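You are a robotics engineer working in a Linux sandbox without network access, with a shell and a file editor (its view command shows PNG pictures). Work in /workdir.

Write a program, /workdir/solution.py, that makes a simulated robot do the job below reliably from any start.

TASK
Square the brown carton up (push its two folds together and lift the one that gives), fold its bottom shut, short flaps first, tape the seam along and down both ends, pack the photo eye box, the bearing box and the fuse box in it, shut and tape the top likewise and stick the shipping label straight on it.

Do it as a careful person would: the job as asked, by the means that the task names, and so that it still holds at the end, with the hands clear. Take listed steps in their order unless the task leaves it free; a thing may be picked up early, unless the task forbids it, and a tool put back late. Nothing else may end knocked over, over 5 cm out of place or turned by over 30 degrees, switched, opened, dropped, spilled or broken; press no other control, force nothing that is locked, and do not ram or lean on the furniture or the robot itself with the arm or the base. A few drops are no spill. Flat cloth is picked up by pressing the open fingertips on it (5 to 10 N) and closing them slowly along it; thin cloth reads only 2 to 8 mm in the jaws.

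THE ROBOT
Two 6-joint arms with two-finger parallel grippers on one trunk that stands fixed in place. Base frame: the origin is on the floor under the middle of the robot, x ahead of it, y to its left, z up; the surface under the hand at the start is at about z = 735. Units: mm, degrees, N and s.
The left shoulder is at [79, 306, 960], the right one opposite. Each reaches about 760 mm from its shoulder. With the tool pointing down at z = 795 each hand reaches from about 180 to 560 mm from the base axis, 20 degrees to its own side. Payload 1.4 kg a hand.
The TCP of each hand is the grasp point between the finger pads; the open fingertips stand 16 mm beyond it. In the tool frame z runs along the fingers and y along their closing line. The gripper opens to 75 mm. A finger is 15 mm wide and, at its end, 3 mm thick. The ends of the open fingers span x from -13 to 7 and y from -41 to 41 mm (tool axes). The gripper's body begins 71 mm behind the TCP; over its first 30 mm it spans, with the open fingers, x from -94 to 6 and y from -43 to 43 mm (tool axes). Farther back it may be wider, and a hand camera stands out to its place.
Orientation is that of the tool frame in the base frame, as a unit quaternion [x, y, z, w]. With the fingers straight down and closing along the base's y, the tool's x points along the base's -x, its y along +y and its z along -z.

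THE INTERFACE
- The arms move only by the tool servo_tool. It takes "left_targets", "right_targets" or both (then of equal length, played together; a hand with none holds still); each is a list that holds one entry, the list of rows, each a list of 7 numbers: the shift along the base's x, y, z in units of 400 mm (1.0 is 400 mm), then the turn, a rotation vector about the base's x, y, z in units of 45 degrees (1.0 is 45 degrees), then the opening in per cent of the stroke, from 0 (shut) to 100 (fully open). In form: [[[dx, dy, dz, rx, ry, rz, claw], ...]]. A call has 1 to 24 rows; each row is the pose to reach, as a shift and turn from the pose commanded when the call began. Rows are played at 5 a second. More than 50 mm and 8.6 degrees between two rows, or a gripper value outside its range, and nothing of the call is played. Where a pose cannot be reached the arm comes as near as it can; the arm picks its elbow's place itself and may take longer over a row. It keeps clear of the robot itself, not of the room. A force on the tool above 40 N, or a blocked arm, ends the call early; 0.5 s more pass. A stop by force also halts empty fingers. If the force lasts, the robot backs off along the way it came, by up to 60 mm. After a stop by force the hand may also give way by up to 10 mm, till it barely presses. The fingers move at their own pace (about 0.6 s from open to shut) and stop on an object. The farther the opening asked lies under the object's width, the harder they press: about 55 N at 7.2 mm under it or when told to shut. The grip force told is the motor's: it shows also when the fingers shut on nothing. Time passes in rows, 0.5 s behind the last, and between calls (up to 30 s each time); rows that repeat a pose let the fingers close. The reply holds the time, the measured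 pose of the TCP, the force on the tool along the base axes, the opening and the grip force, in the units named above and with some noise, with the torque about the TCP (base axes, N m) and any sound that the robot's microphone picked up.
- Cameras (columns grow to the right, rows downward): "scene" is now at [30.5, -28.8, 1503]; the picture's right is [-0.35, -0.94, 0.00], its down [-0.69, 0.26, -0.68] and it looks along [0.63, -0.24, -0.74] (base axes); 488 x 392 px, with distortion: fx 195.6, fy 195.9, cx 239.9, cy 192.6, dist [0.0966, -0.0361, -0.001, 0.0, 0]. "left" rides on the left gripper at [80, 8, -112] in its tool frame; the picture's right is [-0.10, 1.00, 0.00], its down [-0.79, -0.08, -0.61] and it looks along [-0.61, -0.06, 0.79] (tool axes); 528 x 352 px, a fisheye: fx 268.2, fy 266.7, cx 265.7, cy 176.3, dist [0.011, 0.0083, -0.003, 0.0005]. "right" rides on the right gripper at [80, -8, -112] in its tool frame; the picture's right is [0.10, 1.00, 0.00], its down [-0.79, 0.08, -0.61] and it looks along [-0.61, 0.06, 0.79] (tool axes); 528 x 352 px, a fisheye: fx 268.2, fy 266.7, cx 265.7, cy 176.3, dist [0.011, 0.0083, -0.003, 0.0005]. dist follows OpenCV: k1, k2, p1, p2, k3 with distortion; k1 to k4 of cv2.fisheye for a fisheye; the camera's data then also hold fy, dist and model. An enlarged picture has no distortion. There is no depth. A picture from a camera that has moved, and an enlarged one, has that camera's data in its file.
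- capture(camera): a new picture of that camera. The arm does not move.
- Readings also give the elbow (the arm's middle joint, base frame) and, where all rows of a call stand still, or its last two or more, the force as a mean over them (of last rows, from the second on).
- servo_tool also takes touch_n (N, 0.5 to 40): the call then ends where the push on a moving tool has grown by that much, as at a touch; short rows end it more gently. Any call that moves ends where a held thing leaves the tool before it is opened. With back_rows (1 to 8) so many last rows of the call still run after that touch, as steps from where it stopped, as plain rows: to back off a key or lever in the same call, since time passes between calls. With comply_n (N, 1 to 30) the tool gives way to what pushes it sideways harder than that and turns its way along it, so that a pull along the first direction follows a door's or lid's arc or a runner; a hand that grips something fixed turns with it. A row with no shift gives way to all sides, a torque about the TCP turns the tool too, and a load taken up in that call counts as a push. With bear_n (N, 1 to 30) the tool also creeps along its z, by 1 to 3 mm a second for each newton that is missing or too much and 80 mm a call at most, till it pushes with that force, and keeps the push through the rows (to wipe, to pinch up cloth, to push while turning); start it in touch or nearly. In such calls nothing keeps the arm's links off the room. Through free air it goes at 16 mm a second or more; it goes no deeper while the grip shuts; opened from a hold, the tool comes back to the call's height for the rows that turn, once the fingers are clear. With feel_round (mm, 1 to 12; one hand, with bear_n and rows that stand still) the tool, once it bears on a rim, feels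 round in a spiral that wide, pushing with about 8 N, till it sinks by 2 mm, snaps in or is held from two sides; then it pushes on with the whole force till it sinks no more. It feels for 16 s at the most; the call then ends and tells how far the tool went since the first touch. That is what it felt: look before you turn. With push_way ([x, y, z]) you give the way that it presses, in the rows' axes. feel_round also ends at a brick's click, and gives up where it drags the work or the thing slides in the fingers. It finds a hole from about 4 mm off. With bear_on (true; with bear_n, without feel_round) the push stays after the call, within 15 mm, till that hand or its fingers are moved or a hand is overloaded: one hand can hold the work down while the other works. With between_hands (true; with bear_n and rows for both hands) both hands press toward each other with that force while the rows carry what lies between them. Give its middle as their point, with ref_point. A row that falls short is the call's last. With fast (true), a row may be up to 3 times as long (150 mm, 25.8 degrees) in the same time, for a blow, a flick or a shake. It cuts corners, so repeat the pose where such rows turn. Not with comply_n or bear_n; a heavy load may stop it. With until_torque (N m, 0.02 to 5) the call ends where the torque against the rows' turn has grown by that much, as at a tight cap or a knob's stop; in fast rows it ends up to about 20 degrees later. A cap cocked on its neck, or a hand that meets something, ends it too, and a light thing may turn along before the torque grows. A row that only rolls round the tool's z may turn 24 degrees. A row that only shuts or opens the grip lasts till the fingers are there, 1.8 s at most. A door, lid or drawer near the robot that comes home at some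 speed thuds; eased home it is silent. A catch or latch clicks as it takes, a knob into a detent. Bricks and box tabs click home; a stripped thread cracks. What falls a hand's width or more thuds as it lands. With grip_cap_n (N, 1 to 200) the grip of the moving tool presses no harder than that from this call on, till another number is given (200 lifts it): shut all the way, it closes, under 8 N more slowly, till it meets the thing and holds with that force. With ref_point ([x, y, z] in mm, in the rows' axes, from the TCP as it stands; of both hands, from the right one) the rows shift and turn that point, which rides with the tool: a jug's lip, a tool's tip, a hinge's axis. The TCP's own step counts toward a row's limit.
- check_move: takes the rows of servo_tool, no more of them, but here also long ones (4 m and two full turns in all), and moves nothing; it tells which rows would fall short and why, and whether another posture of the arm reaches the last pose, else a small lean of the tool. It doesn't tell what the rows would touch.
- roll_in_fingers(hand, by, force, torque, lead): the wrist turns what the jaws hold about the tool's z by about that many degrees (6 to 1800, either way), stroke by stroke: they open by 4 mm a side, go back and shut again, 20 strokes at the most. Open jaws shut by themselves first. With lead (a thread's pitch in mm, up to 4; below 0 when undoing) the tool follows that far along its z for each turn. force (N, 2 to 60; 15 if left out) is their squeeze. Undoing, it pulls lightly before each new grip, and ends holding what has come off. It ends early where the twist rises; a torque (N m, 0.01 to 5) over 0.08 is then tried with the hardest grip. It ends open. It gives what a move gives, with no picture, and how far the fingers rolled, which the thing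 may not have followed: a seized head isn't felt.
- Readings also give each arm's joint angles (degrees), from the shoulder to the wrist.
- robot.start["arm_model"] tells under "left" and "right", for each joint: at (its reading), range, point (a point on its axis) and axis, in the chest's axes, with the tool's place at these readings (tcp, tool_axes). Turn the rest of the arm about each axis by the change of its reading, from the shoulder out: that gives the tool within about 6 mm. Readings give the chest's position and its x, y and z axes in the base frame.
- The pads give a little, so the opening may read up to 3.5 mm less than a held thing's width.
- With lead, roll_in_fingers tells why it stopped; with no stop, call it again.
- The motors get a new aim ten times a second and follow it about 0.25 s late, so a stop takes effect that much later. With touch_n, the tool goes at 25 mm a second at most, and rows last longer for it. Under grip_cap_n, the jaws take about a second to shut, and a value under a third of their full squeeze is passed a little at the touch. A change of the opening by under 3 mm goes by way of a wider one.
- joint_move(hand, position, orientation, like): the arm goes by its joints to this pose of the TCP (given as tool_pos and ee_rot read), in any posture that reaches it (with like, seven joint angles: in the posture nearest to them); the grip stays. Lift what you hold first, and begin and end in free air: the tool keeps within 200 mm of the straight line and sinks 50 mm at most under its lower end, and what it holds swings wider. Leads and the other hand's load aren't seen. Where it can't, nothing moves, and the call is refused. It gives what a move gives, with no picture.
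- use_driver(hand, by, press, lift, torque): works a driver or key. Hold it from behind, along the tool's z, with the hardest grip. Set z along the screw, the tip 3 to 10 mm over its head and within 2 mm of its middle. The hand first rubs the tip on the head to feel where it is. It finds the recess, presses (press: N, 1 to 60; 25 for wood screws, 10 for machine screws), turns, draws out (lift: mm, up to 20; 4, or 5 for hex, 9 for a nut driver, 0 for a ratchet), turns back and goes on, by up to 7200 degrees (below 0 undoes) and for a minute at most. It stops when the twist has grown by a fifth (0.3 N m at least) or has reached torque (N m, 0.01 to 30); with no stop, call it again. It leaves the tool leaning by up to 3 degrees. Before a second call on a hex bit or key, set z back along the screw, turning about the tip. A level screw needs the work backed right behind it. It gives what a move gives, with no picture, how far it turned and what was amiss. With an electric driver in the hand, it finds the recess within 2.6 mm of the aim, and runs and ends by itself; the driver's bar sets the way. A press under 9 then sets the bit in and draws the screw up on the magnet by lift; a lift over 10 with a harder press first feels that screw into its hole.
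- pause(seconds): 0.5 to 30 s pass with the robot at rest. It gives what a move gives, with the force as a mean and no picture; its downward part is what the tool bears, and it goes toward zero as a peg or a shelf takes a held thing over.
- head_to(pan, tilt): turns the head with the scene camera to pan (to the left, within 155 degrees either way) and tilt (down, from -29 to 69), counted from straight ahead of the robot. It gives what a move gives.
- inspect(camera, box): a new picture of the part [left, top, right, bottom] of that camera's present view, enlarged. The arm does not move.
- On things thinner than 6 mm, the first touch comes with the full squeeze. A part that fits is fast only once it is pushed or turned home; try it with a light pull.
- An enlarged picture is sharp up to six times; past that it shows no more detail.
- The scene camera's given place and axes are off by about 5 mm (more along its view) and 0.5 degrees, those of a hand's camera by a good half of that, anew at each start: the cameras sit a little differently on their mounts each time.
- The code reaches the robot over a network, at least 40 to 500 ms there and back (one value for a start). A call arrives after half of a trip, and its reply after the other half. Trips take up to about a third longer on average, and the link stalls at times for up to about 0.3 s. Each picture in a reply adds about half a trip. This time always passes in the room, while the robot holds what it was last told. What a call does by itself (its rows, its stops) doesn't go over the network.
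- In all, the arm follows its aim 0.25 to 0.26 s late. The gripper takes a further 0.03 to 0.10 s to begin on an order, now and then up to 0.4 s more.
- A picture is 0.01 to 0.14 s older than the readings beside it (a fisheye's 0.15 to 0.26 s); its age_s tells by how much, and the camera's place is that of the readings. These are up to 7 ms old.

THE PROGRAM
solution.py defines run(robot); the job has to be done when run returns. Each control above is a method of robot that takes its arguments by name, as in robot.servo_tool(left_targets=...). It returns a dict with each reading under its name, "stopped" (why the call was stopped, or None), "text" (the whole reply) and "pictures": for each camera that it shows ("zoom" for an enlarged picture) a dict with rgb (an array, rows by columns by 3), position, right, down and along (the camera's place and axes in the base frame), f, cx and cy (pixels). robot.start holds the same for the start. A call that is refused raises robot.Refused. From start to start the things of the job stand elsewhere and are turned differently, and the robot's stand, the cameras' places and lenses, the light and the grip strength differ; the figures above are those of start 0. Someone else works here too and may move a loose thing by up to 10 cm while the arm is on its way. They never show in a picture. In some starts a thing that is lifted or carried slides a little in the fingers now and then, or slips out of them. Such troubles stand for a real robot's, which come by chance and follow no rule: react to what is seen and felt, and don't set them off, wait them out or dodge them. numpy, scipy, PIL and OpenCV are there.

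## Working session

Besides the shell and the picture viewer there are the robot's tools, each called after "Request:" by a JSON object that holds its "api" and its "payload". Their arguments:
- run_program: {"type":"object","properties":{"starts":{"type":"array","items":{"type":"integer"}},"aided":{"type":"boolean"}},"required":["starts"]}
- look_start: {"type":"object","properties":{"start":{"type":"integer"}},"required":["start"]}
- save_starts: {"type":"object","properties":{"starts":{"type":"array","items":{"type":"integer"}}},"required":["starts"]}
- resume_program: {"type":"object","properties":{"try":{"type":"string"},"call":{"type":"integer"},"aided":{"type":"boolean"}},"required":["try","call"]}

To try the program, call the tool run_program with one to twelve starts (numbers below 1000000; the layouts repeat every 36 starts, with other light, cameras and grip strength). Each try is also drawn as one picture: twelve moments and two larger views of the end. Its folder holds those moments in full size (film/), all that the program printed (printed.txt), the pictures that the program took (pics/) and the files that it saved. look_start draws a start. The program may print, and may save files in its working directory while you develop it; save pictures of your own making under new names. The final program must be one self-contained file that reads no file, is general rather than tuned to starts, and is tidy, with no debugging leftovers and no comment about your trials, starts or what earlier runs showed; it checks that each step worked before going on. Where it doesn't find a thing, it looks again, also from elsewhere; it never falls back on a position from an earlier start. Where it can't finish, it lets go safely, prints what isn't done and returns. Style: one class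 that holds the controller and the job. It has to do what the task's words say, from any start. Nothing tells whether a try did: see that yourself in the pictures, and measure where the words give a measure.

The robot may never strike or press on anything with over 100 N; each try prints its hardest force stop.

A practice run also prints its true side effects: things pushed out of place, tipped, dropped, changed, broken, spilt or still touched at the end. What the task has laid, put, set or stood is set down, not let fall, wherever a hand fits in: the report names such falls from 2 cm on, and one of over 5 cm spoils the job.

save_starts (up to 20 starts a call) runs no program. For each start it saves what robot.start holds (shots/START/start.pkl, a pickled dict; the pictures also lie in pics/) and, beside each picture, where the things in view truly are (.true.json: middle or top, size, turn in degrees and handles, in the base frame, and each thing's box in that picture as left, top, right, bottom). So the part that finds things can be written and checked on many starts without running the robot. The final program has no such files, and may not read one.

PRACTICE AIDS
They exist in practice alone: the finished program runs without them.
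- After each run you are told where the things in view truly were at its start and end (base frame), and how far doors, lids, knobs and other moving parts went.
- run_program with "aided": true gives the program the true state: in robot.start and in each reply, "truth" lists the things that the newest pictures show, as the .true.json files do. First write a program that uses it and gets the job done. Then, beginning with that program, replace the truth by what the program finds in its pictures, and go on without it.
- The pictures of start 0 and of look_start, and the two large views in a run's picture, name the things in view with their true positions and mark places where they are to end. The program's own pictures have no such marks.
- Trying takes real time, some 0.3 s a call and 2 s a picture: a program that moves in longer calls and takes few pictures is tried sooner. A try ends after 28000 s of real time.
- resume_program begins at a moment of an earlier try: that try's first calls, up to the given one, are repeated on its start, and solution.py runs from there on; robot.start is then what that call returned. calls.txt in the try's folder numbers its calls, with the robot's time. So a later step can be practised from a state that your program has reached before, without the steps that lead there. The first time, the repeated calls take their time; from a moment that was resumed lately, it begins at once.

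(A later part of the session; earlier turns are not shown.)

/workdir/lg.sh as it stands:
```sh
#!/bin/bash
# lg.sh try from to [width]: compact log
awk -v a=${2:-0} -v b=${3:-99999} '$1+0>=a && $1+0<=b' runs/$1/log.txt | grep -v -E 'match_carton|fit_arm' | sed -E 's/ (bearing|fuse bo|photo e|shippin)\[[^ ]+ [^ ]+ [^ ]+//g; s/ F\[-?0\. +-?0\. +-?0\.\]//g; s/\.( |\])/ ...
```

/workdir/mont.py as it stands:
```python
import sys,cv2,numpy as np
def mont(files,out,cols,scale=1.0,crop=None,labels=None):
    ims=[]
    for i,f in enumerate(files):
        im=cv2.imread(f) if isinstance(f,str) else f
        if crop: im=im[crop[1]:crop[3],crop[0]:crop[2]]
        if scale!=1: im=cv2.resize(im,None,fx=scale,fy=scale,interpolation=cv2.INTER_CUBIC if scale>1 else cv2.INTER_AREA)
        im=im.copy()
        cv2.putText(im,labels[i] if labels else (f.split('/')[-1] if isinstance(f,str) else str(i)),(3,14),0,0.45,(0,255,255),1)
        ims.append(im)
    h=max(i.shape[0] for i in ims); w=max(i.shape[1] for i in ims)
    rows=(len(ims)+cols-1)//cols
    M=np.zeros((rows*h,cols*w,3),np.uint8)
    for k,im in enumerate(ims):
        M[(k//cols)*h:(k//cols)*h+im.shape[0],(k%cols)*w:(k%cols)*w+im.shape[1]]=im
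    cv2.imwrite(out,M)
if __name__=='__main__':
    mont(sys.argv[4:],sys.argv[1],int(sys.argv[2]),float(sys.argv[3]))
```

```bash
cd /workdir && grep -A8 'def folding' src_039/d_ways.py; grep -A16 'def fold_long' src_039/g_job.py; for s in 28 22 30 25 3 12; do grep -A22 -E '==== (5|12) ' runs/039_start$s/log.txt | grep -B2 -E 'follow: l .* 917.*\| r|follow: l .* 84[56].*\| r' | sed -E 's/ (bearing|fuse bo|photo e|shippin)\[[^ ]+ [^ ]+ [^ ]+//g; s/\.( |\])/\1/g; s/ +/ /g'| cut -c1-150 | grep -v '967\|895'; done; echo; for s in 28 30 25 3 12 8 16 34; do grep -A32 -E '==== (5|13) ' runs/040_start$s/log.txt | grep -B2 -E 'follow: l .* 917.*\| r|follow: l .* 84[56].*\| r' | sed -E 's/ (bearing|fuse bo|photo e|shippin)\[[^ ]+ [^ ]+ [^ ]+//g; s/\.( |\])/\1/g; s/ +/ /g'| cut -c1-150 | grep -v '967\|895'| sed "s/^/$s /"; done
```

```text
def folding(hand, middle):
    """Shut fingertips fold a long flap down, and later leave it."""
    angle, radius, off, push = columns((0, 85, 50, 0), (0, 55, 10, 0), *((a, 55, 4, a / 10) for a in range(0, 41, 10)),
                                       *((a, 50, 2, 6) for a in range(50, 91, 10)), (60, 55, 12, 0), (30, 70, 40, 0))
    y, z, inward = flap_point(CARTON_WIDTH / 2, middle + HALF_HEIGHTS[0], angle, radius, off)
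    return [(cost, split(sided(hand, way(shift(0, y, z) @ aim(azimuth - 90, tilt, roll), 0, inward * push[:, None])), 2, 12))
            for cost, (azimuth, tilt, roll) in styles({0: 0, 20: .5, -20: .5, 40: 2}, {38: 0, 50: 1}, {90: 0, -90: 0})]


 119 269 29 plan left cost 0.0 option 0
 122 280 29 follow: l [426 -97 917] e[4 1 2] F[ 0 -0 -6] w0 | r [ 427 -147 917] e[ 3 -2 3] F[-0 0 -6] w0
 172 463 49 plan left cost 0.0 option 0
 175 474 49 follow: l [ 448 -142 917] e[2 0 3] F[-0 -0 -6] w0 | r [ 440 -191 917] e[ 3 -3 2] F[ 0 0 -6] w0

28  207 488 71 measure: 0 [379.9 -72.2 10.1] Bw=92 bbf=-1 brown c[382, 6, 861]y-170t90 btf=1 fbf=-0 ftf=0 lbf=94 rbf=94 rw=88
28  210 500 73 follow: l [375 -48 917] e[-4 17 -3] F[ 0 -0 -6] w0 | r [384 -97 917] e[ 9 -26 -6] F[-0 0 -6] w0
28 --
28  226 540 77 measure: 0 [369.3 -48.3 13.5] Bw=93 bbf=0 brown c[369, 31, 861]y-167t90 btf=0 fbf=48 ftf=1 lbf=94 lw=87 rbf=93 rw=87
28  229 552 79 follow: l [363 -24 917] e[ -2 8 -10] F[ 0 -0 -6] w0 | r [375 -73 917] e[ -3 -12 -5] F[-0 0 -6] w0
30  141 357 25 measure: 0 [ 441 -158.7 -7.4] Bw=91 bbf=0 brown c[449, -86, 861]y173t90 btf=1 fbf=-0 lbf=93 lw=89 rbf=93 rtf=-0 rw=89
30  144 370 28 follow: l [ 444 -134 917] e[ 6 35 -4] F[-0 -0 -6] w0 | r [ 438 -183 917] e[ -1 -16 -3] F[ 0 0 -6] w0
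25  170 393 34 measure: 0 [350.6 -51 11.8] Bw=92 bbf=0 brown c[346, 25, 861]y-169t90 btf=1 fbf=-0 ftf=0 lbf=93 lw=88 rbf=94
25  173 405 36 follow: l [345 -27 917] e[ 0 3 -2] F[ 0 -0 -6] w0 | r [356 -76 917] e[ 5 -5 -1] F[-0 0 -6] w0
25 --
25  320 770 56 measure: 0 [407 -91.4 10.2] Bw=92 bbf=90 brown c[401, -17, 787]y10t90 btf=1 ftf=1 lbf=90 ltf=91 lw=88 rtf=92
25  323 781 57 follow: l [403 -67 846] e[ 4 -3 7] F[ 0 -0 -6] w0 | r [ 411 -116 846] e[ 5 -1 0] F[-0 0 -6] w0
3  175 403 28 measure: 0 [ 411.3 -217.6 -13.7] Bw=92 bbf=-0 brown c[431, -152, 861]y166t90 btf=1 fbf=-0 lbf=93 ltf=1 lw=88 rbf=92 rtf=-0 rw=88
3  178 416 30 follow: l [ 417 -193 917] e[2 2 2] F[-0 -0 -6] w0 | r [ 405 -242 917] e[ 2 -3 1] F[ 0 0 -6] w0
12  159 418 33 measure: 0 [ 415.1 -115.7 0.7] Bw=93 bbf=0 brown c[419, -192, 861]y0t90 fbf=-0 ftf=0 lbf=93 ltf=1 lw=87 rbf=93 rw=87
12  162 431 35 follow: l [415 -91 917] e[ 1 2 -1] F[ 0 -0 -6] w0 | r [ 415 -141 917] e[ 3 -4 2] F[-0 0 -6] w0
8  153 335 28 measure: 0 [382 -92.5 5.6] Bw=92 bbf=0 brown c[383, -17, 861]y-174t90 btf=1 fbf=-1 ftf=0 lbf=94 rbf=94 rw=88
8  156 347 31 follow: l [380 -68 917] e[ 2 3 -0] F[ 0 -0 -6] w0 | r [ 384 -117 917] e[ 4 -3 2] F[-0 0 -6] w0
16  215 540 35 refind: tape gun [ 382.7 -694.7 10.4] true ([388.0, -690.0, 764.0], 10.0, 0)
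16  218 554 37 follow: l [ 442 -169 917] e[-12 6 -2] F[-0 -0 -6] w0 | r [ 432 -218 917] e[-6 -6 -3] F[ 0 0 -6] w0
16 --
16  268 717 47 measure: 0 [ 444.3 -196.9 -11.4] Bw=93 bbf=90 brown c[431, -268, 861]y-11t90 fbf=90 ftf=2 lbf=92 ltf=0 lw=87 rbf=94 rtf=-0 rw=87
16  271 731 49 follow: l [ 449 -172 917] e[-3 3 -3] F[-0 -0 -6] w0 | r [ 439 -221 917] e[-0 -4 -3] F[ 0 0 -6] w0
34  163 388 30 measure: 0 [ 484 -190.1 -15.3] Bw=91 bbf=-0 brown c[511, -117, 861]y165t90 btf=1 fbf=-0 lbf=90 ltf=-0 lw=89 rbf=94 rtf=-0 rw=89
34  166 400 32 follow: l [ 491 -166 917] e[31 52 -3] F[-0 -0 -6] w0 | r [ 477 -214 917] e[ -5 -51 -6] F[ 0 0 -6] w0
```

```bash
cd /workdir && python3 mont.py v/m.png 3 1 runs/040_start30/pics/141_zoom.png runs/040_start30/pics/149_zoom.png runs/040_start28/pics/207_zoom.png runs/040_start28/pics/215_zoom.png runs/040_start34/pics/16[0-9]_zoom.png runs/040_start34/pics/171_zoom.png; ls runs/040_start34/pics/ | grep '^1[5-7].*png'
```

```text
154_zoom.png
155_zoom.png
167_zoom.png
168_zoom.png
177_zoom.png
178_zoom.png[ WARN:0@0.008] global loadsave.cpp:275 findDecoder imread_('runs/040_start30/pics/141_zoom.png'): can't open/read file: check file path/integrity
Traceback (most recent call last):
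  File "/workdir/mont.py", line 18, in <module>
    mont(sys.argv[4:],sys.argv[1],int(sys.argv[2]),float(sys.argv[3]))
    ~~~~^^^^^^^^^^^^^^^^^^^^^^^^^^^^^^^^^^^^^^^^^^^^^^^^^^^^^^^^^^^^^^
  File "/workdir/mont.py", line 8, in mont
    im=im.copy()
       ^^^^^^^
AttributeError: 'NoneType' object has no attribute 'copy'
```

```bash
cd /workdir && ls runs/040_start30/pics/ | grep '^1[3-6].*png' | tr '\n' ' '; ls runs/040_start28/pics/ | grep '^2[0-4].*png' | tr '\n' ' '; head -c 600 runs/040_start30/calls.txt; ls runs/040_start30/film
```

```text
142_zoom.png 143_zoom.png 154_zoom.png 155_zoom.png 164_zoom.png 165_zoom.png 167_zoom.png 210_zoom.png 211_zoom.png 221_zoom.png 222_zoom.png 231_zoom.png 232_zoom.png 234_zoom.png 244_zoom.png 1 5.6 s servo_tool
2 8.2 s servo_tool
3 9.9 s head_to
4 10.2 s capture
5 10.7 s inspect
6 11.2 s inspect
7 11.8 s inspect
8 12.7 s inspect
9 13.4 s inspect
10 14.3 s inspect
11 14.9 s inspect
12 15.5 s inspect
13 16.1 s inspect
14 22.1 s servo_tool
15 24.6 s servo_tool
16 25.9 s pause
17 26.2 s capture
18 29.3 s servo_tool
19 30.6 s pause
20 30.9 s capture
21 35.1 s servo_tool
22 36.4 s pause
23 36.7 s capture
24 40.2 s servo_tool
25 41.6 s pause
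26 41.9 s capture
27 47.6 s servo_tool
28 49.0 s pause
29 49.3 s capture
30 52.9 s servo_tool
31 54.2 s pause
32 54.6 s capture
33 58.9 s servo_tool
00_0s.png
01_35s.png
02_71s.png
03_97s.png
04_137s.png
05_200s.png
06_282s.png
07_398s.png
08_551s.png
09_651s.png
10_772s.png
11_822s.png
```

```bash
cd /workdir && python3 mont.py v/m.png 3 1 runs/040_start30/pics/{143,154,155}_zoom.png runs/040_start34/pics/{167,168,177}_zoom.png; sed -n 138,150p runs/040_start30/calls.txt
```

```text
138 349.4 s servo_tool
139 350.9 s servo_tool
140 356.7 s servo_tool
141 357.0 s inspect
142 362.6 s servo_tool
143 364.5 s servo_tool
144 369.7 s servo_tool
145 373.0 s servo_tool
146 376.2 s servo_tool
147 380.9 s servo_tool
148 384.6 s servo_tool
149 384.9 s inspect
150 388.9 s servo_tool
```

View /workdir/v/m.png

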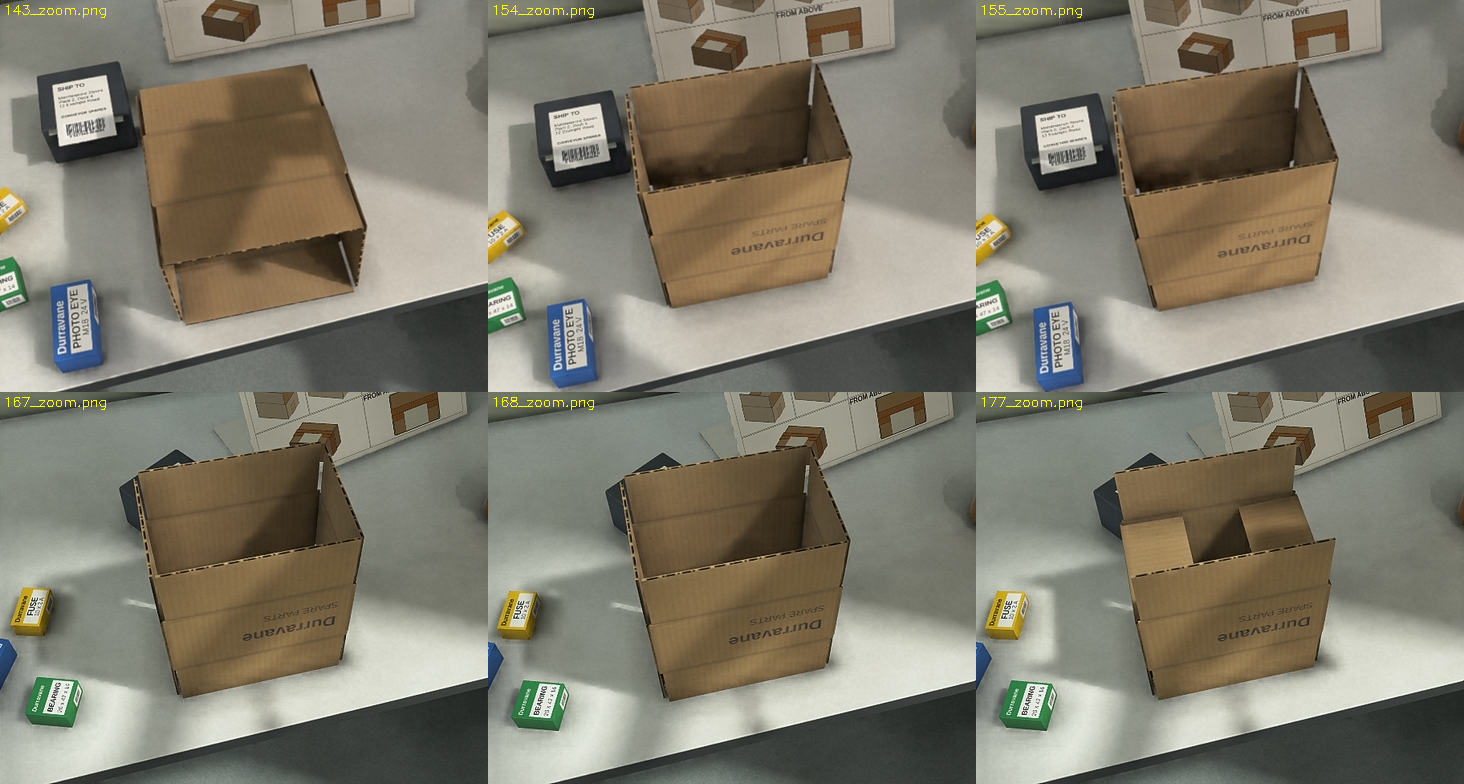

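```bash
cd /workdir && ./lg.sh 040_start11 71 86 190; echo; ./lg.sh 040_start19 88 101 190; echo; ./lg.sh 040_start25 72 84 190; echo;  ./lg.sh 040_start3 73 86 190; echo; ./lg.sh 040_start28 88 156 150 | grep -v -E '^ ?[0-9]+ [0-9]+ [0-9]+ [lr] \['
```

```text
 71 119 5 refind: fuse box [407 30.6 55 ] true ([414.0, 38.0, 748.0], 56.0, 0)
 71 119 6 ==== 2 square the carton up
 73 126 6 measure_corner: 2.2 [361.3 -184.2 -83.9] Bw=178 brown c[370, -177, 737]y-83t0 lw=2
 76 141 11 l [348 -55 744] e[1 -1 3] w0 | r [391 -463 744] e[1 -1 3] w0
 77 144 11 l [348 -55 736] e[-3 3 3] F[0 0 -2] w0 | r [391 -463 736] e[1 -2 2] F[0 0 -2] w0
 78 146 11 l [350 -75 736] e[-3 12 -0] F[0 0 -1] w0 | r [391 -463 744] e[-1 1 -4] w0
 79 148 11 r [389 -439 744] e[-1 -2 -2] w0
 80 151 11 r [389 -439 746] e[-1 -1 -3] w0
 80 151 11 level: 2.2 left -0.4
 81 153 11 l [350 -77 736] e[-2 10 -0] F[0 -4 -1] w0 | r [389 -441 746] e[1 -1 -1] F[-0 4 -0] w0
 82 157 11 STOP servo_tool stopped in row 14 (left hand): the arm was blocked (hand on something outside); the commanded pose is now the measured one
 84 159 11 let_go RuntimeError: stopped in row 14 (left hand): the arm was blocked (hand on something outside); the commanded pose is now the measured one
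 85 161 11 l [355 -61 797] e[-1 1 -3] w12
 86 163 11 r [384 -445 803] e[-1 1 -3] w12

 89 191 20 measure: 0 [458.7 -134 -89.5] Bw=178 brown c[463, -140, 737]y-89t0 lw=2
 91 201 24 l [458 -4 744] e[1 -0 4] w0 | r [461 -414 744] e[0 -1 3] w0
 92 204 24 l [458 -4 736] e[-2 3 3] F[0 0 -2] w0 | r [461 -414 736] e[-2 -1 1] F[0 0 -2] w0
 93 206 25 l [458 -24 736] e[-1 11 -0] F[0 0 -1] w0 | r [461 -414 744] e[-2 1 -4] w0
 94 208 25 r [461 -390 744] e[0 -2 -1] w0
 95 210 25 r [461 -390 745] e[-1 -2 -2] w0
 96 212 25 r [461 -390 746] e[-0 -2 -3] w0
 96 212 25 level: 2.1 left -0.7
 97 214 25 l [458 -27 736] e[-3 11 -1] F[0 -4 -1] w0 | r [461 -392 746] e[1 -1 -1] F[-0 4 -0] w0
 98 218 25 STOP servo_tool stopped in row 15 (left hand): the arm was blocked (hand on something outside); the commanded pose is now the measured one
 100 220 25 let_go RuntimeError: stopped in row 15 (left hand): the arm was blocked (hand on something outside); the commanded pose is now the measured one
 101 222 25 l [456 -11 797] e[-1 2 -4] w12

 72 116 5 refind: fuse box [384.5 182.1 157.4] true ([394.0, 181.0, 748.0], -23.0, 0)
 72 116 6 ==== 2 square the carton up
 74 122 6 measure_corner: 2.2 [329.1 -215.1 -74.8] Bw=178 brown c[337, -215, 737]y-75t0 lw=2
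 75 122 11 refind: photo eye box [262.4 -4.2 87.7] true ([271.0, -4.0, 754.0], -93.0, 0)
 77 133 11 l [262 -4 837] e[1 1 2] w70
 79 134 11 confirm: [-1.5 -2.3 -0.3]
 80 136 11 l [261 -6 757] e[-0 -2 1] w70
 81 141 11 l [261 -6 757] e[-1 -1 -0] w0
 81 141 11 let_go RuntimeError: the photo eye box is not in the fingers
 82 143 11 l [260 -8 817] e[-0 1 -3] w12
 83 145 11 r [355 -404 1056] e[-1 1 1] w12

 73 121 5 refind: fuse box [548.4 24.4 91.5] true ([547.0, 15.0, 748.0], 91.0, 0)
 73 121 6 ==== 2 square the carton up
 75 127 7 measure_corner: 2.2 [488.2 -213.5 -78.5] Bw=178 brown c[487, -222, 737]y-78t0 lw=2
 76 127 10 refind: bearing box [405.8 -3.4 41.6] true ([404.0, -13.0, 750.0], -138.0, 0)
 78 137 11 l [406 -3 829] e[0 1 2] w74
 80 138 11 confirm: [-1.5 0 -0.1]
 81 141 11 l [404 -3 749] e[1 -0 2] w74
 82 144 11 l [404 -3 749] e[1 0 -0] w54
 83 146 11 STOP servo_tool stopped in row 8 (left hand): the held thing left the tool; the commanded pose is now the measured one
 85 148 11 let_go RuntimeError: stopped in row 8 (left hand): the held thing left the tool; the commanded pose is now the measured one
 86 150 11 l [404 -2 888] e[-1 1 -4] w12

 88 126 7 refind: fuse box [350.2 247.5 114.4] true ([364.0, 247.0, 748.0], 115.0, 0)
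 88 126 7 ==== 2 square the carton up
 90 131 8 measure_corner: 2.2 [396.1 -126.9 -90 ] Bw=178 brown c[411, -125, 737]y-90t0 lw=2
 91 131 12 refind: photo eye box [478.5 98.1 85 ] true ([493.0, 99.0, 754.0], -95.0, 0)
 93 145 13 draw_box: photo eye box [414.2 98.6 85 ]
 93 145 13 shift_box: photo eye box [414.2 98.6 85 ]
 95 148 13 measure: 0 [396 -126.6 -90 ] Bw=178 brown c[411, -125, 737]y-90t0 lw=2
 96 148 18 refind: photo eye box [477.9 98.2 85 ] true ([492.0, 99.0, 754.0], -95.0, 0)
 98 161 19 draw_box: photo eye box [413.4 100.5 85 ]
 98 161 19 shift_box: photo eye box [413.4 100.5 85 ]
 100 164 19 measure: 0 [396 -126.7 -90 ] Bw=178 brown c[411, -125, 737]y-90t0 lw=2
 101 164 24 refind: photo eye box [477.7 98.2 85 ] true ([492.0, 99.0, 754.0], -95.0, 0)
 103 177 25 draw_box: photo eye box [416.3 95.8 85 ]
 103 177 25 shift_box: photo eye box [416.3 95.8 85 ]
 105 180 25 measure: 0 [396 -126.7 -90.1] Bw=178 brown c[411, -125, 737]y-90t0 lw=2
 106 180 29 refind: photo eye box [477 98.3 85 ] true ([491.0, 99.0, 754.0], -95.0, 0)
 108 194 30 draw_box: photo eye box [416.2 96.2 85 ]
 108 194 30 shift_box: photo eye box [416.2 96.2 85 ]
 110 197 30 measure: 0 [396 -126.7 -90.1] Bw=178 brown c[411, -125, 737]y-90t0 lw=2
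 111 197 35 refind: photo eye box [475.6 98.3 85 ] true ([490.0, 99.0, 754.0], -95.0, 0)
 113 211 36 draw_box: photo eye box [417.4 95.2 85 ]
 113 211 36 shift_box: photo eye box [417.4 95.2 85 ]
 115 214 37 measure: 0 [396 -126.7 -90.1] Bw=178 brown c[411, -125, 737]y-90t0 lw=2
 116 214 41 refind: photo eye box [474.7 98.4 85 ] true ([489.0, 99.0, 754.0], -95.0, 0)
 118 228 43 draw_box: photo eye box [419.3 100.1 85 ]
 118 228 43 shift_box: photo eye box [419.3 100.1 85 ]
 120 230 43 measure: 0 [396 -126.7 -90.1] Bw=178 brown c[411, -125, 737]y-90t0 lw=2
 121 230 47 refind: photo eye box [473.9 98.4 85 ] true ([488.0, 100.0, 754.0], -95.0, 0)
 123 244 48 draw_box: photo eye box [418.8 94.5 85 ]
 123 244 48 shift_box: photo eye box [418.8 94.5 85 ]
 125 247 48 measure: 0 [396 -126.6 -90.1] Bw=178 brown c[411, -125, 737]y-90t0 lw=2
 125 247 53 slide [396 -126.6 -90.1] -> [373.5 -83.2 -94.3]
 129 267 54 measure: 0 [378.9 -88.1 -93.9] Bw=178 brown c[394, -87, 737]y-94t0 lw=2
 130 267 58 refind: photo eye box [473.3 98.5 85 ] true ([488.0, 100.0, 754.0], -95.0, 0)
 130 267 58 plan left cost 9.9 option 3
 134 278 58 confirm: [3.5 4.2 -0.6]
 135 280 58 let_go RuntimeError: the hand did not get round the photo eye box
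 140 290 58 refind: photo eye box [473.3 98.5 85 ] true ([488.0, 100.0, 754.0], -95.0, 0)
 140 290 59 plan left cost 9.9 option 3
 144 298 59 confirm: [5.4 -1.7 0.6]
 153 321 59 shift_box: photo eye box [437.3 314.7 -97.1]
 155 325 59 measure: 0 [378.9 -88.2 -93.9] Bw=178 brown c[394, -87, 737]y-94t0 lw=2
 155 325 59 let_go RuntimeError: the carton does not go where it is needed
```

```bash
cd /workdir && ./lg.sh 040_start25 320 358 190; echo; ./lg.sh 040_start3 375 410 190; echo; ./lg.sh 040_start12 160 203 190
```

```text
 320 770 56 measure: 0 [407 -91.4 10.2] Bw=92 bbf=90 brown c[401, -17, 787]y10t90 lbf=90 ltf=91 lw=88 rtf=92
 322 776 57 l [391 -4 895] e[-2 1 2] w0 | r [423 -178 895] e[0 0 -1] w0
 323 781 57 l [403 -67 846] e[4 -3 7] F[0 -0 -6] w0 | r [411 -116 846] e[5 -1 0] F[-0 0 -6] w0
 326 798 57 l [363 -99 844] e[-4 5 2] F[0 0 -15] w41
 327 800 57 r [421 -168 923] e[-1 2 -3] w0
 329 804 57 r [401 -584 849] e[-3 1 1] w52
 331 805 57 confirm: [-1.2 -2.1 -0.4]
 332 808 57 r [399 -586 749] e[-1 -1 2] w52
 333 810 57 r [399 -586 749] e[-2 -2 2] w22
 334 813 57 r [399 -586 849] e[3 -1 0] w22
 334 813 57 plan right cost 21.4 option 0
 337 823 57 r [534 -53 971] e[-0 3 10] w22
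 338 826 57 heard rip, snap, rip, rip
 338 826 57 r [517 -56 1010] e[-0 3 3] F[-6 -1 0] w22 | l [363 -99 844] e[-2 6 2] F[5 1 -15] w41
 339 826 57 roll: roller [125 0 95] e[4 5 3] turn [1 -1 0] Bw=92 bbf=90 brown c[401, -17, 787]y10t90 btf=90 fbf=90 ftf=90 lbf=90 ltf=91 lw=88 rtf=92
 340 831 57 heard rip, rip
 340 831 57 r [439 -70 1036] e[3 1 -4] F[0 0 -9] w22 | l [363 -99 844] e[-5 4 2] F[0 0 -15] w41
 341 831 57 roll: roller [65 0 123] e[7 -2 -4] turn [-1 -1 -0] Bw=92 bbf=90 brown c[401, -17, 787]y10t90 btf=90 fbf=90 ftf=90 lbf=90 ltf=91 lw=88 rtf=92
 343 838 57 l [395 -26 844] e[-61 58 -78] F[0 0 -14] w0
 344 844 57 heard rip, rip, rip, rip
 345 846 57 r [168 -119 989] e[1 2 3] w22 | l [395 -26 844] e[-61 56 -77] F[0 0 -14] w0
 346 846 57 roll: roller [-133 0 109] e[2 3 3] turn [1 -0 0] bbf=90 brown c[401, -17, 787]y10t90 btf=90 fbf=90 ftf=90 lbf=90 ltf=91 lw=88 rtf=92 rw=88
 347 849 57 r [175 -118 939] e[15 -1 10] F[5 1 -1] w22 | l [395 -26 844] e[-75 46 -71] F[-4 -1 -14] w0
 348 849 57 roll: roller [-125 0 59] e[33 -11 26] turn [-3 -8 -1] Bw=92 bbf=90 brown c[440, -11, 787]y7t90 btf=90 fbf=90 ftf=90 lbf=90 ltf=91 lw=88 rtf=92
 348 849 57 let_go RuntimeError: the tape does not run
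 349 852 57 l [320 20 832] e[-0 -0 -2] w12
 350 854 57 r [190 -119 1009] e[-2 1 2] w22
 352 863 57 heard snap
 354 866 57 r [399 -586 755] e[1 -2 5] w22
 355 868 57 r [399 -586 749] e[-3 -0 3] F[0 0 -2] w22
 356 869 57 r [399 -586 749] e[-0 -2 3] w52
 357 871 57 r [399 -586 849] e[-1 -1 -4] w52
 358 874 57 ==== 13 fold the long flaps and tape the seam of the top

 375 904 54 r [471 -252 879] e[2 3 -0] w30
 376 905 54 r [471 -252 954] e[-1 2 -3] w30
 378 908 54 measure: 0 [487.2 -162.6 -10.5] Bw=93 bbf=90 brown c[500, -96, 787]y-11t90 btf=-2 lbf=90 ltf=94 lw=87 rbf=90 rtf=91 rw=87
 378 908 55 drag [487.2 -162.6 -10.5] -> [484.1 -175.2 -11 ]
 380 914 55 r [473 -238 879] e[2 0 3] w30
 381 917 55 r [473 -238 879] e[0 -1 1] w3
 382 920 55 r [469 -250 879] e[3 6 1] w3
 383 921 55 r [469 -250 879] e[2 4 -1] w30
 384 923 55 r [469 -250 954] e[-1 2 -4] w30
 386 926 55 measure: 0 [487.2 -165.2 -11.2] Bw=93 bbf=90 brown c[500, -99, 787]y-11t90 lbf=90 ltf=94 lw=87 rbf=90 rtf=91 rw=87
 388 932 56 l [504 -79 895] e[-0 1 3] w0 | r [470 -252 895] e[1 -0 2] w0
 389 938 56 l [492 -141 846] e[1 -3 6] F[-0 -0 -6] w0 | r [482 -190 846] e[2 -4 -0] F[0 0 -6] w0
 392 955 56 l [443 -156 844] e[-2 6 2] F[0 0 -15] w41
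 393 957 56 r [472 -241 923] e[0 0 -3] w0
 395 962 56 r [491 -691 851] e[0 -1 3] w52
 397 963 56 confirm: [-2.8 -2.6 -0.4]
 398 966 56 r [488 -693 751] e[1 -1 3] w52
 399 968 56 r [488 -693 751] e[0 0 -1] w22
 400 971 56 r [488 -693 851] e[2 -0 1] w22
 400 971 56 plan right cost 20.0 option 0
 403 980 56 r [620 -178 969] e[6 1 20] w22
 404 984 56 r [602 -175 1008] e[-11 9 24] F[-6 1 0] w22 | l [443 -156 844] e[0 9 2] F[5 -1 -15] w41
 405 984 56 roll: roller [125 0 95] e[-20 19 23] turn [4 2 0] Bw=93 bbf=90 brown c[500, -99, 787]y-11t90 btf=90 fbf=90 ftf=90 lbf=90 ltf=94 lw=87 rtf=91
 406 989 56 heard rip, rip
 406 989 56 r [525 -160 1033] e[5 -3 -5] F[0 0 -9] w22 | l [443 -156 844] e[-3 6 2] F[0 0 -15] w41
 407 989 56 roll: roller [65 -0 123] e[7 -5 -5] turn [-1 -1 -0] Bw=93 bbf=90 brown c[500, -99, 787]y-11t90 btf=90 fbf=90 ftf=90 lbf=90 ltf=94 lw=87 rtf=91
 407 989 56 let_go RuntimeError: the tape does not run
 408 993 56 l [440 -151 906] e[0 1 -7] w53
 409 995 56 r [529 -162 1028] e[2 1 7] w22

 161 426 35 l [414 -27 967] e[1 1 4] w0 | r [416 -204 967] e[-0 -2 -1] w0
 162 431 35 l [415 -91 917] e[1 2 -1] F[0 -0 -6] w0 | r [415 -141 917] e[3 -4 2] F[-0 0 -6] w0
 165 449 35 l [370 -116 915] e[-4 7 6] F[0 0 -15] w40
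 166 451 35 r [416 -193 994] e[-2 0 -1] w0
 168 456 35 r [494 -517 849] e[1 3 3] w52
 170 458 35 confirm: [-0.5 -2.7 -0.2]
 171 461 35 r [493 -520 749] e[1 -1 3] w52
 172 463 35 r [493 -520 749] e[-1 -0 2] w22
 173 467 35 r [493 -520 849] e[2 1 1] w22
 176 476 35 r [547 -99 1034] e[1 1 4] w22
 177 480 35 heard rip
 177 480 35 r [529 -99 1082] e[-0 -1 4] F[-6 -0 0] w22 | l [370 -116 915] e[-2 6 6] F[5 0 -15] w40
 178 480 35 roll: roller [125 0 167] e[-0 0 4] turn [0 -0 -0] Bw=93 bbf=90 brown c[420, -196, 861]y0t90 btf=-2 fbf=90 ftf=3 lbf=93 lw=87 rw=87
 179 485 35 heard rip, rip
 179 485 35 r [450 -100 1107] e[6 -1 -4] F[0 0 -9] w22 | l [370 -116 915] e[-4 4 6] F[0 0 -15] w40
 180 485 35 roll: roller [65 0 194] e[8 -4 -3] turn [-1 -1 -0] Bw=93 bbf=90 brown c[420, -197, 861]y0t90 btf=-2 fbf=90 ftf=4 lbf=93 lw=87 rw=87
 182 493 35 l [414 -50 915] e[1 -1 5] F[0 0 -14] w0
 183 499 35 heard rip, rip, rip, rip
 184 502 35 r [174 -103 1061] e[0 1 7] w22 | l [414 -50 915] e[1 -1 5] F[0 0 -14] w0
 185 502 35 roll: roller [-133 0 181] e[2 3 8] turn [0 -1 1] Bw=93 bbf=90 brown c[420, -194, 861]y0t90 fbf=90 lbf=93 lw=87 rbf=93 rw=87
 186 507 36 heard rip, rip
 186 507 36 r [182 -103 1005] e[6 -1 4] F[5 0 -1] w22 | l [414 -50 915] e[-14 -8 6] F[-4 -0 -14] w0
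 187 507 36 roll: roller [-125 0 125] e[10 -4 8] turn [-0 -2 -1] Bw=93 bbf=90 brown c[433, -195, 861]y3t90 fbf=90 lbf=93 lw=87 rbf=93 rw=87
 188 509 36 r [200 -103 1017] e[5 -0 2] F[2 0 -1] w22 | l [414 -50 915] e[-11 -6 5] F[-2 -0 -14] w0
 189 509 36 roll: roller [-125 0 125] e[9 -1 4] turn [0 -2 -1] Bw=93 bbf=90 brown c[433, -195, 861]y3t90 fbf=90 lbf=93 lw=87 rbf=93 rw=87
 190 511 36 heard snap
 190 511 36 r [214 -103 1024] e[3 -1 1] F[2 0 -1] w22 | l [414 -50 915] e[-11 -6 5] F[-2 -0 -14] w0
 191 511 36 roll: roller [-125 0 125] e[7 -1 3] turn [0 -1 -0] Bw=93 bbf=90 brown c[433, -195, 861]y3t90 fbf=90 lbf=93 lw=87 rbf=93 rw=87
 192 516 36 r [168 -103 1091] e[1 1 4] w22 | l [414 -6 985] e[-1 0 -3] w0
 196 530 36 r [493 -520 755] e[2 -0 5] w22
 197 532 36 r [493 -520 749] e[-2 1 3] F[0 0 -2] w22
 198 534 36 r [493 -520 749] e[-1 -1 2] w52
 199 536 36 r [493 -520 849] e[-2 1 -6] w52
 201 538 36 measure: 1 [422.6 -117.7 3.4] Bw=93 bbf=90 brown c[433, -195, 861]y3t90 fbf=90 lbf=93 lw=87 rbf=93 rw=87
 201 538 36 let_go RuntimeError: the seam is not taped
 202 541 36 l [370 275 1044] e[-1 0 0] w12
 203 544 36 r [352 -393 1039] e[-2 0 0] w64
```

```bash
cd /workdir && grep -E '^ *(200|201) ' runs/040_start12/log.txt | cut -c1-100; grep -E '^ *(196) ' runs/040_start8/log.txt | cut -c1-100;  ./lg.sh 040_start12 205 240 150; echo; ./lg.sh 040_start25 358 385 150; echo; ./lg.sh 040_start27 123 195 150
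```

```text
 201  538   36 match_carton [ 424.1 -117.7    3.1] 0.58
 201  538   36 match_carton [ 422.6 -117.7    3.4] 0.63
 201  538   36 measure: 1 [ 422.6 -117.7    3.4] Bw=93 bbf=90 bearing[512, 70, 750]y26t0 brown c[433
 201  538   36 let_go RuntimeError: the seam is not taped
 196  448   32 match_carton [390.9 -91.9   7.4] 0.56
 196  448   32 match_carton [387.4 -92.4   7.6] 0.61
 196  448   32 measure: 1 [387.4 -92.4   7.6] Bw=92 bbf=90 bearing[407, 243, 750]y147t0 brown c[388,
 196  448   32 let_go RuntimeError: the seam is not taped
 205 547 36 ==== 5 fold the long flaps and tape the seam of the bottom
 206 547 36 measure: 1 [422.6 -117.6 3.4] Bw=93 bbf=90 brown c[433, -195, 861]y3t90 fbf=90 lbf=93 lw=87 rbf=93 rw=87
 208 552 36 refind: tape gun [523.8 -493.2 12.9] true ([535.0, -494.0, 764.0], 13.0, 0)
 208 552 39 slide [422.6 -117.6 3.4] -> [405.3 -109.9 3 ]
 211 569 39 l [488 -55 1015] e[1 1 -1] w0 | r [323 -165 1015] e[1 -0 -1] w0
 213 573 39 measure: 0 [420.3 -115.9 4.3] Bw=93 bbf=90 brown c[432, -193, 861]y4t90 fbf=90 lbf=93 lw=87 rbf=93 rw=87
 213 573 42 slide [420.3 -115.9 4.3] -> [415.9 -136.6 -1.4]
 217 591 42 l [503 -88 1015] e[0 3 0] w0 | r [329 -185 1015] e[-1 -1 -1] w0
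 220 599 42 measure: 0 [421.8 -120.4 3 ] Bw=93 bbf=90 brown c[431, -198, 861]y3t90 fbf=90 lbf=93 lw=87 rbf=93 rw=87
 220 599 45 slide [421.8 -120.4 3 ] -> [405.2 -111.5 3 ]
 223 615 45 l [488 -57 1015] e[0 1 -2] w0 | r [323 -166 1015] e[-2 -1 0] w0
 225 621 46 measure: 0 [419.1 -118.2 4 ] Bw=93 bbf=90 brown c[430, -195, 861]y4t90 fbf=90 lbf=93 lw=87 rbf=92 rw=87
 225 621 48 slide [419.1 -118.2 4 ] -> [412.5 -126.3 0 ]
 229 640 49 l [498 -76 1015] e[0 0 3] w0 | r [327 -177 1015] e[-1 -0 -2] w0
 231 645 49 measure: 0 [419.1 -119.1 3.8] Bw=93 bbf=90 brown c[430, -196, 861]y3t90 fbf=90 lbf=93 lw=87 rbf=92 rw=87
 231 645 51 slide [419.1 -119.1 3.8] -> [409.3 -124.5 0.8]
 234 663 52 l [494 -73 1015] e[1 1 1] w0 | r [325 -176 1015] e[-1 0 -1] w0
 236 668 52 measure: 0 [419 -119.1 3.8] Bw=93 bbf=90 brown c[430, -196, 861]y3t90 fbf=90 lbf=93 lw=87 rbf=92 rw=87
 236 668 55 slide [419 -119.1 3.8] -> [409.2 -124.5 0.8]
 239 683 55 l [494 -73 1015] e[1 2 -0] w0 | r [324 -176 1015] e[-1 -1 -1] w0

 358 874 57 ==== 13 fold the long flaps and tape the seam of the top
 359 874 58 measure: 2 [442.6 -85.2 8.2] Bw=92 bbf=90 brown c[440, -11, 787]y7t90 btf=90 ftf=90 lbf=90 ltf=91 lw=88 rtf=92
 361 878 58 refind: tape gun [429.1 -558.2 14.5] true ([436.0, -559.0, 764.0], 14.0, 0)
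 361 878 59 slide [442.6 -85.2 8.2] -> [410.4 -89.2 9.6]
 365 894 60 l [486 -25 894] e[1 2 -5] w0 | r [335 -153 894] e[-1 0 -2] w0
 367 899 60 measure: 0 [427.2 -86 9.7] Bw=92 bbf=90 brown c[422, -12, 787]y9t90 btf=90 ftf=90 lbf=90 ltf=91 lw=88 rtf=92
 367 899 61 slide [427.2 -86 9.7] -> [389 -44.8 15.3]
 371 914 62 l [458 26 894] e[-1 -0 -3] w0 | r [320 -116 894] e[1 -3 0] w0
 373 918 62 measure: 0 [397.6 -53.4 16.4] Bw=92 brown c[384, 19, 787]y15t90 btf=90 fbf=90 ftf=90 ltf=91 lw=88 rtf=92 rw=88
 373 918 63 slide [397.6 -53.4 16.4] -> [386.9 -51.7 15.5]
 375 928 64 l [456 20 894] e[-2 2 -4] w0 | r [318 -123 894] e[-1 -1 -2] w0
 377 931 64 measure: 0 [397.6 -53.1 16.4] Bw=92 brown c[384, 19, 787]y15t90 btf=90 fbf=90 ftf=90 ltf=91 lw=88 rtf=92 rw=88
 377 931 65 slide [397.6 -53.1 16.4] -> [387 -51.5 15.5]
 379 941 66 l [456 20 894] e[0 1 -4] w0 | r [318 -123 894] e[-0 -1 -2] w0
 381 945 66 measure: 0 [397.6 -53.4 16.4] Bw=92 brown c[384, 19, 787]y15t90 btf=90 fbf=90 ftf=90 ltf=91 lw=88 rtf=92 rw=88
 381 945 67 slide [397.6 -53.4 16.4] -> [386.9 -51.8 15.5]
 383 955 68 l [456 20 894] e[-0 1 -4] w0 | r [318 -123 894] e[0 -2 -2] w0
 385 958 68 measure: 0 [397.6 -53.5 16.4] Bw=92 brown c[384, 19, 787]y15t90 btf=90 fbf=90 ftf=90 ltf=91 lw=88 rtf=92 rw=88
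 385 958 69 slide [397.6 -53.5 16.4] -> [386.9 -51.9 15.5]

 123 272 28 measure_corner: 91.0 [386.3 -233.2 -85 ] Bw=89 brown c[389, -243, 737]y-85t0 lw=91 rw=91
 123 272 28 ==== 3 stand it bottom up
 124 272 28 measure: 0 [386.3 -233.2 -85 ] Bw=89 brown c[389, -243, 737]y-85t0 lw=91 rw=91
 127 283 29 l [375 -102 813] e[-1 0 1] w48 | r [398 -364 813] e[1 -1 0] w48
 128 286 29 l [376 -119 813] e[1 4 2] F[1 -7 1] w48 | r [396 -347 813] e[2 -4 -1] F[-1 7 1] w48
 130 293 29 l [391 -106 870] e[-4 -26 25] F[-0 -7 1] w48 | r [381 -335 870] e[-4 18 16] F[0 7 1] w48
 131 296 29 l [393 -57 931] e[1 -0 -2] w48 | r [379 -384 931] e[-1 0 -1] w48
 138 308 30 measure: 0 [472.1 -267.4 -46.5] brown c[371, -266, 861]y-58t90
 138 308 30 ==== 4 fold the short flaps of the bottom
 144 318 30 measure: 0 [467.5 -265.5 -45.7] brown c[371, -266, 861]y-58t90
 144 318 31 drag [467.5 -265.5 -45.7] -> [398.1 -218.1 -90.2]
 146 325 31 r [451 -358 951] e[14 -7 32] w30
 147 328 31 r [451 -358 951] e[23 -10 32] w0
 147 328 31 let_go RuntimeError: the flap is not in the fingers
 148 329 31 l [108 551 1021] e[0 -0 -1] w60
 149 332 31 r [474 -368 1043] e[-0 -1 0] w12
 151 338 31 ==== 4 fold the short flaps of the bottom
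 152 338 31 measure: 0 [468.4 -262.4 -61.1] Bw=107 brown c[386, -269, 861]y-61t90 btf=2 lw=73 rw=73
 152 338 32 drag [468.4 -262.4 -61.1] -> [416.4 -206.4 -88.3]
 155 349 32 r [428 -348 951] e[6 3 12] w30
 156 352 32 r [428 -348 951] e[5 2 13] w3
 157 356 32 r [401 -324 951] e[4 -5 15] w3
 158 357 32 r [401 -324 951] e[7 -4 16] w30
 159 359 32 r [401 -324 1026] e[-0 -4 -1] w30
 166 371 32 measure: 0 [466.6 -255.2 -60.9] brown c[371, -251, 861]y-72t90 rw=76
 166 371 33 drag [466.6 -255.2 -60.9] -> [411 -211 -88.4]
 169 384 33 r [426 -341 951] e[15 -8 31] w30
 170 388 33 r [426 -341 951] e[11 -6 26] w0
 170 388 33 let_go RuntimeError: the flap is not in the fingers
 171 389 33 l [108 552 1022] e[1 -0 1] w72
 172 391 33 r [437 -346 1037] e[-0 1 -2] w12
 175 402 33 ==== 4 fold the short flaps of the bottom
 176 402 33 measure: 0 [449.4 -226.5 -73.8] Bw=101 brown c[377, -257, 861]y-75t90 fbf=2 lw=79 rw=79
 179 411 34 l [391 -79 946] e[0 1 3] w75 | r [503 -375 946] e[1 -2 -0] w75
 180 416 34 l [406 -132 859] e[2 -2 13] w24 | r [488 -322 859] e[6 -2 8] w23
 182 426 34 l [397 -100 963] e[0 -2 -2] w74 | r [497 -355 963] e[-1 -0 0] w75
 185 432 34 measure: 0 [454.5 -230.9 -74.3] Bw=92 brown c[380, -260, 861]y-75t90 lbf=91 lw=88 rbf=92 rw=88
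 185 432 34 ==== 5 fold the long flaps and tape the seam of the bottom
 186 432 35 measure: 0 [454.4 -230.9 -74.4] Bw=92 brown c[380, -260, 861]y-75t90 lbf=91 lw=88 rbf=92 rw=88
 188 437 35 refind: tape gun [409.5 -646.9 -2.1] true ([411.0, -658.0, 764.0], -3.0, 0)
 190 442 37 refind: bearing box [596.1 -164 59 ] true ([600.0, -176.0, 750.0], -123.0, 0)
 191 449 38 STOP servo_tool stopped in row 24 (right hand): the arm was blocked; the commanded pose is now the measured one
 193 451 38 let_go RuntimeError: stopped in row 24 (right hand): the arm was blocked; the commanded pose is now the measured one
 194 453 38 l [370 282 1045] e[-0 -0 -0] w74
 195 454 38 r [638 -228 1268] e[0 -0 0] w12
```

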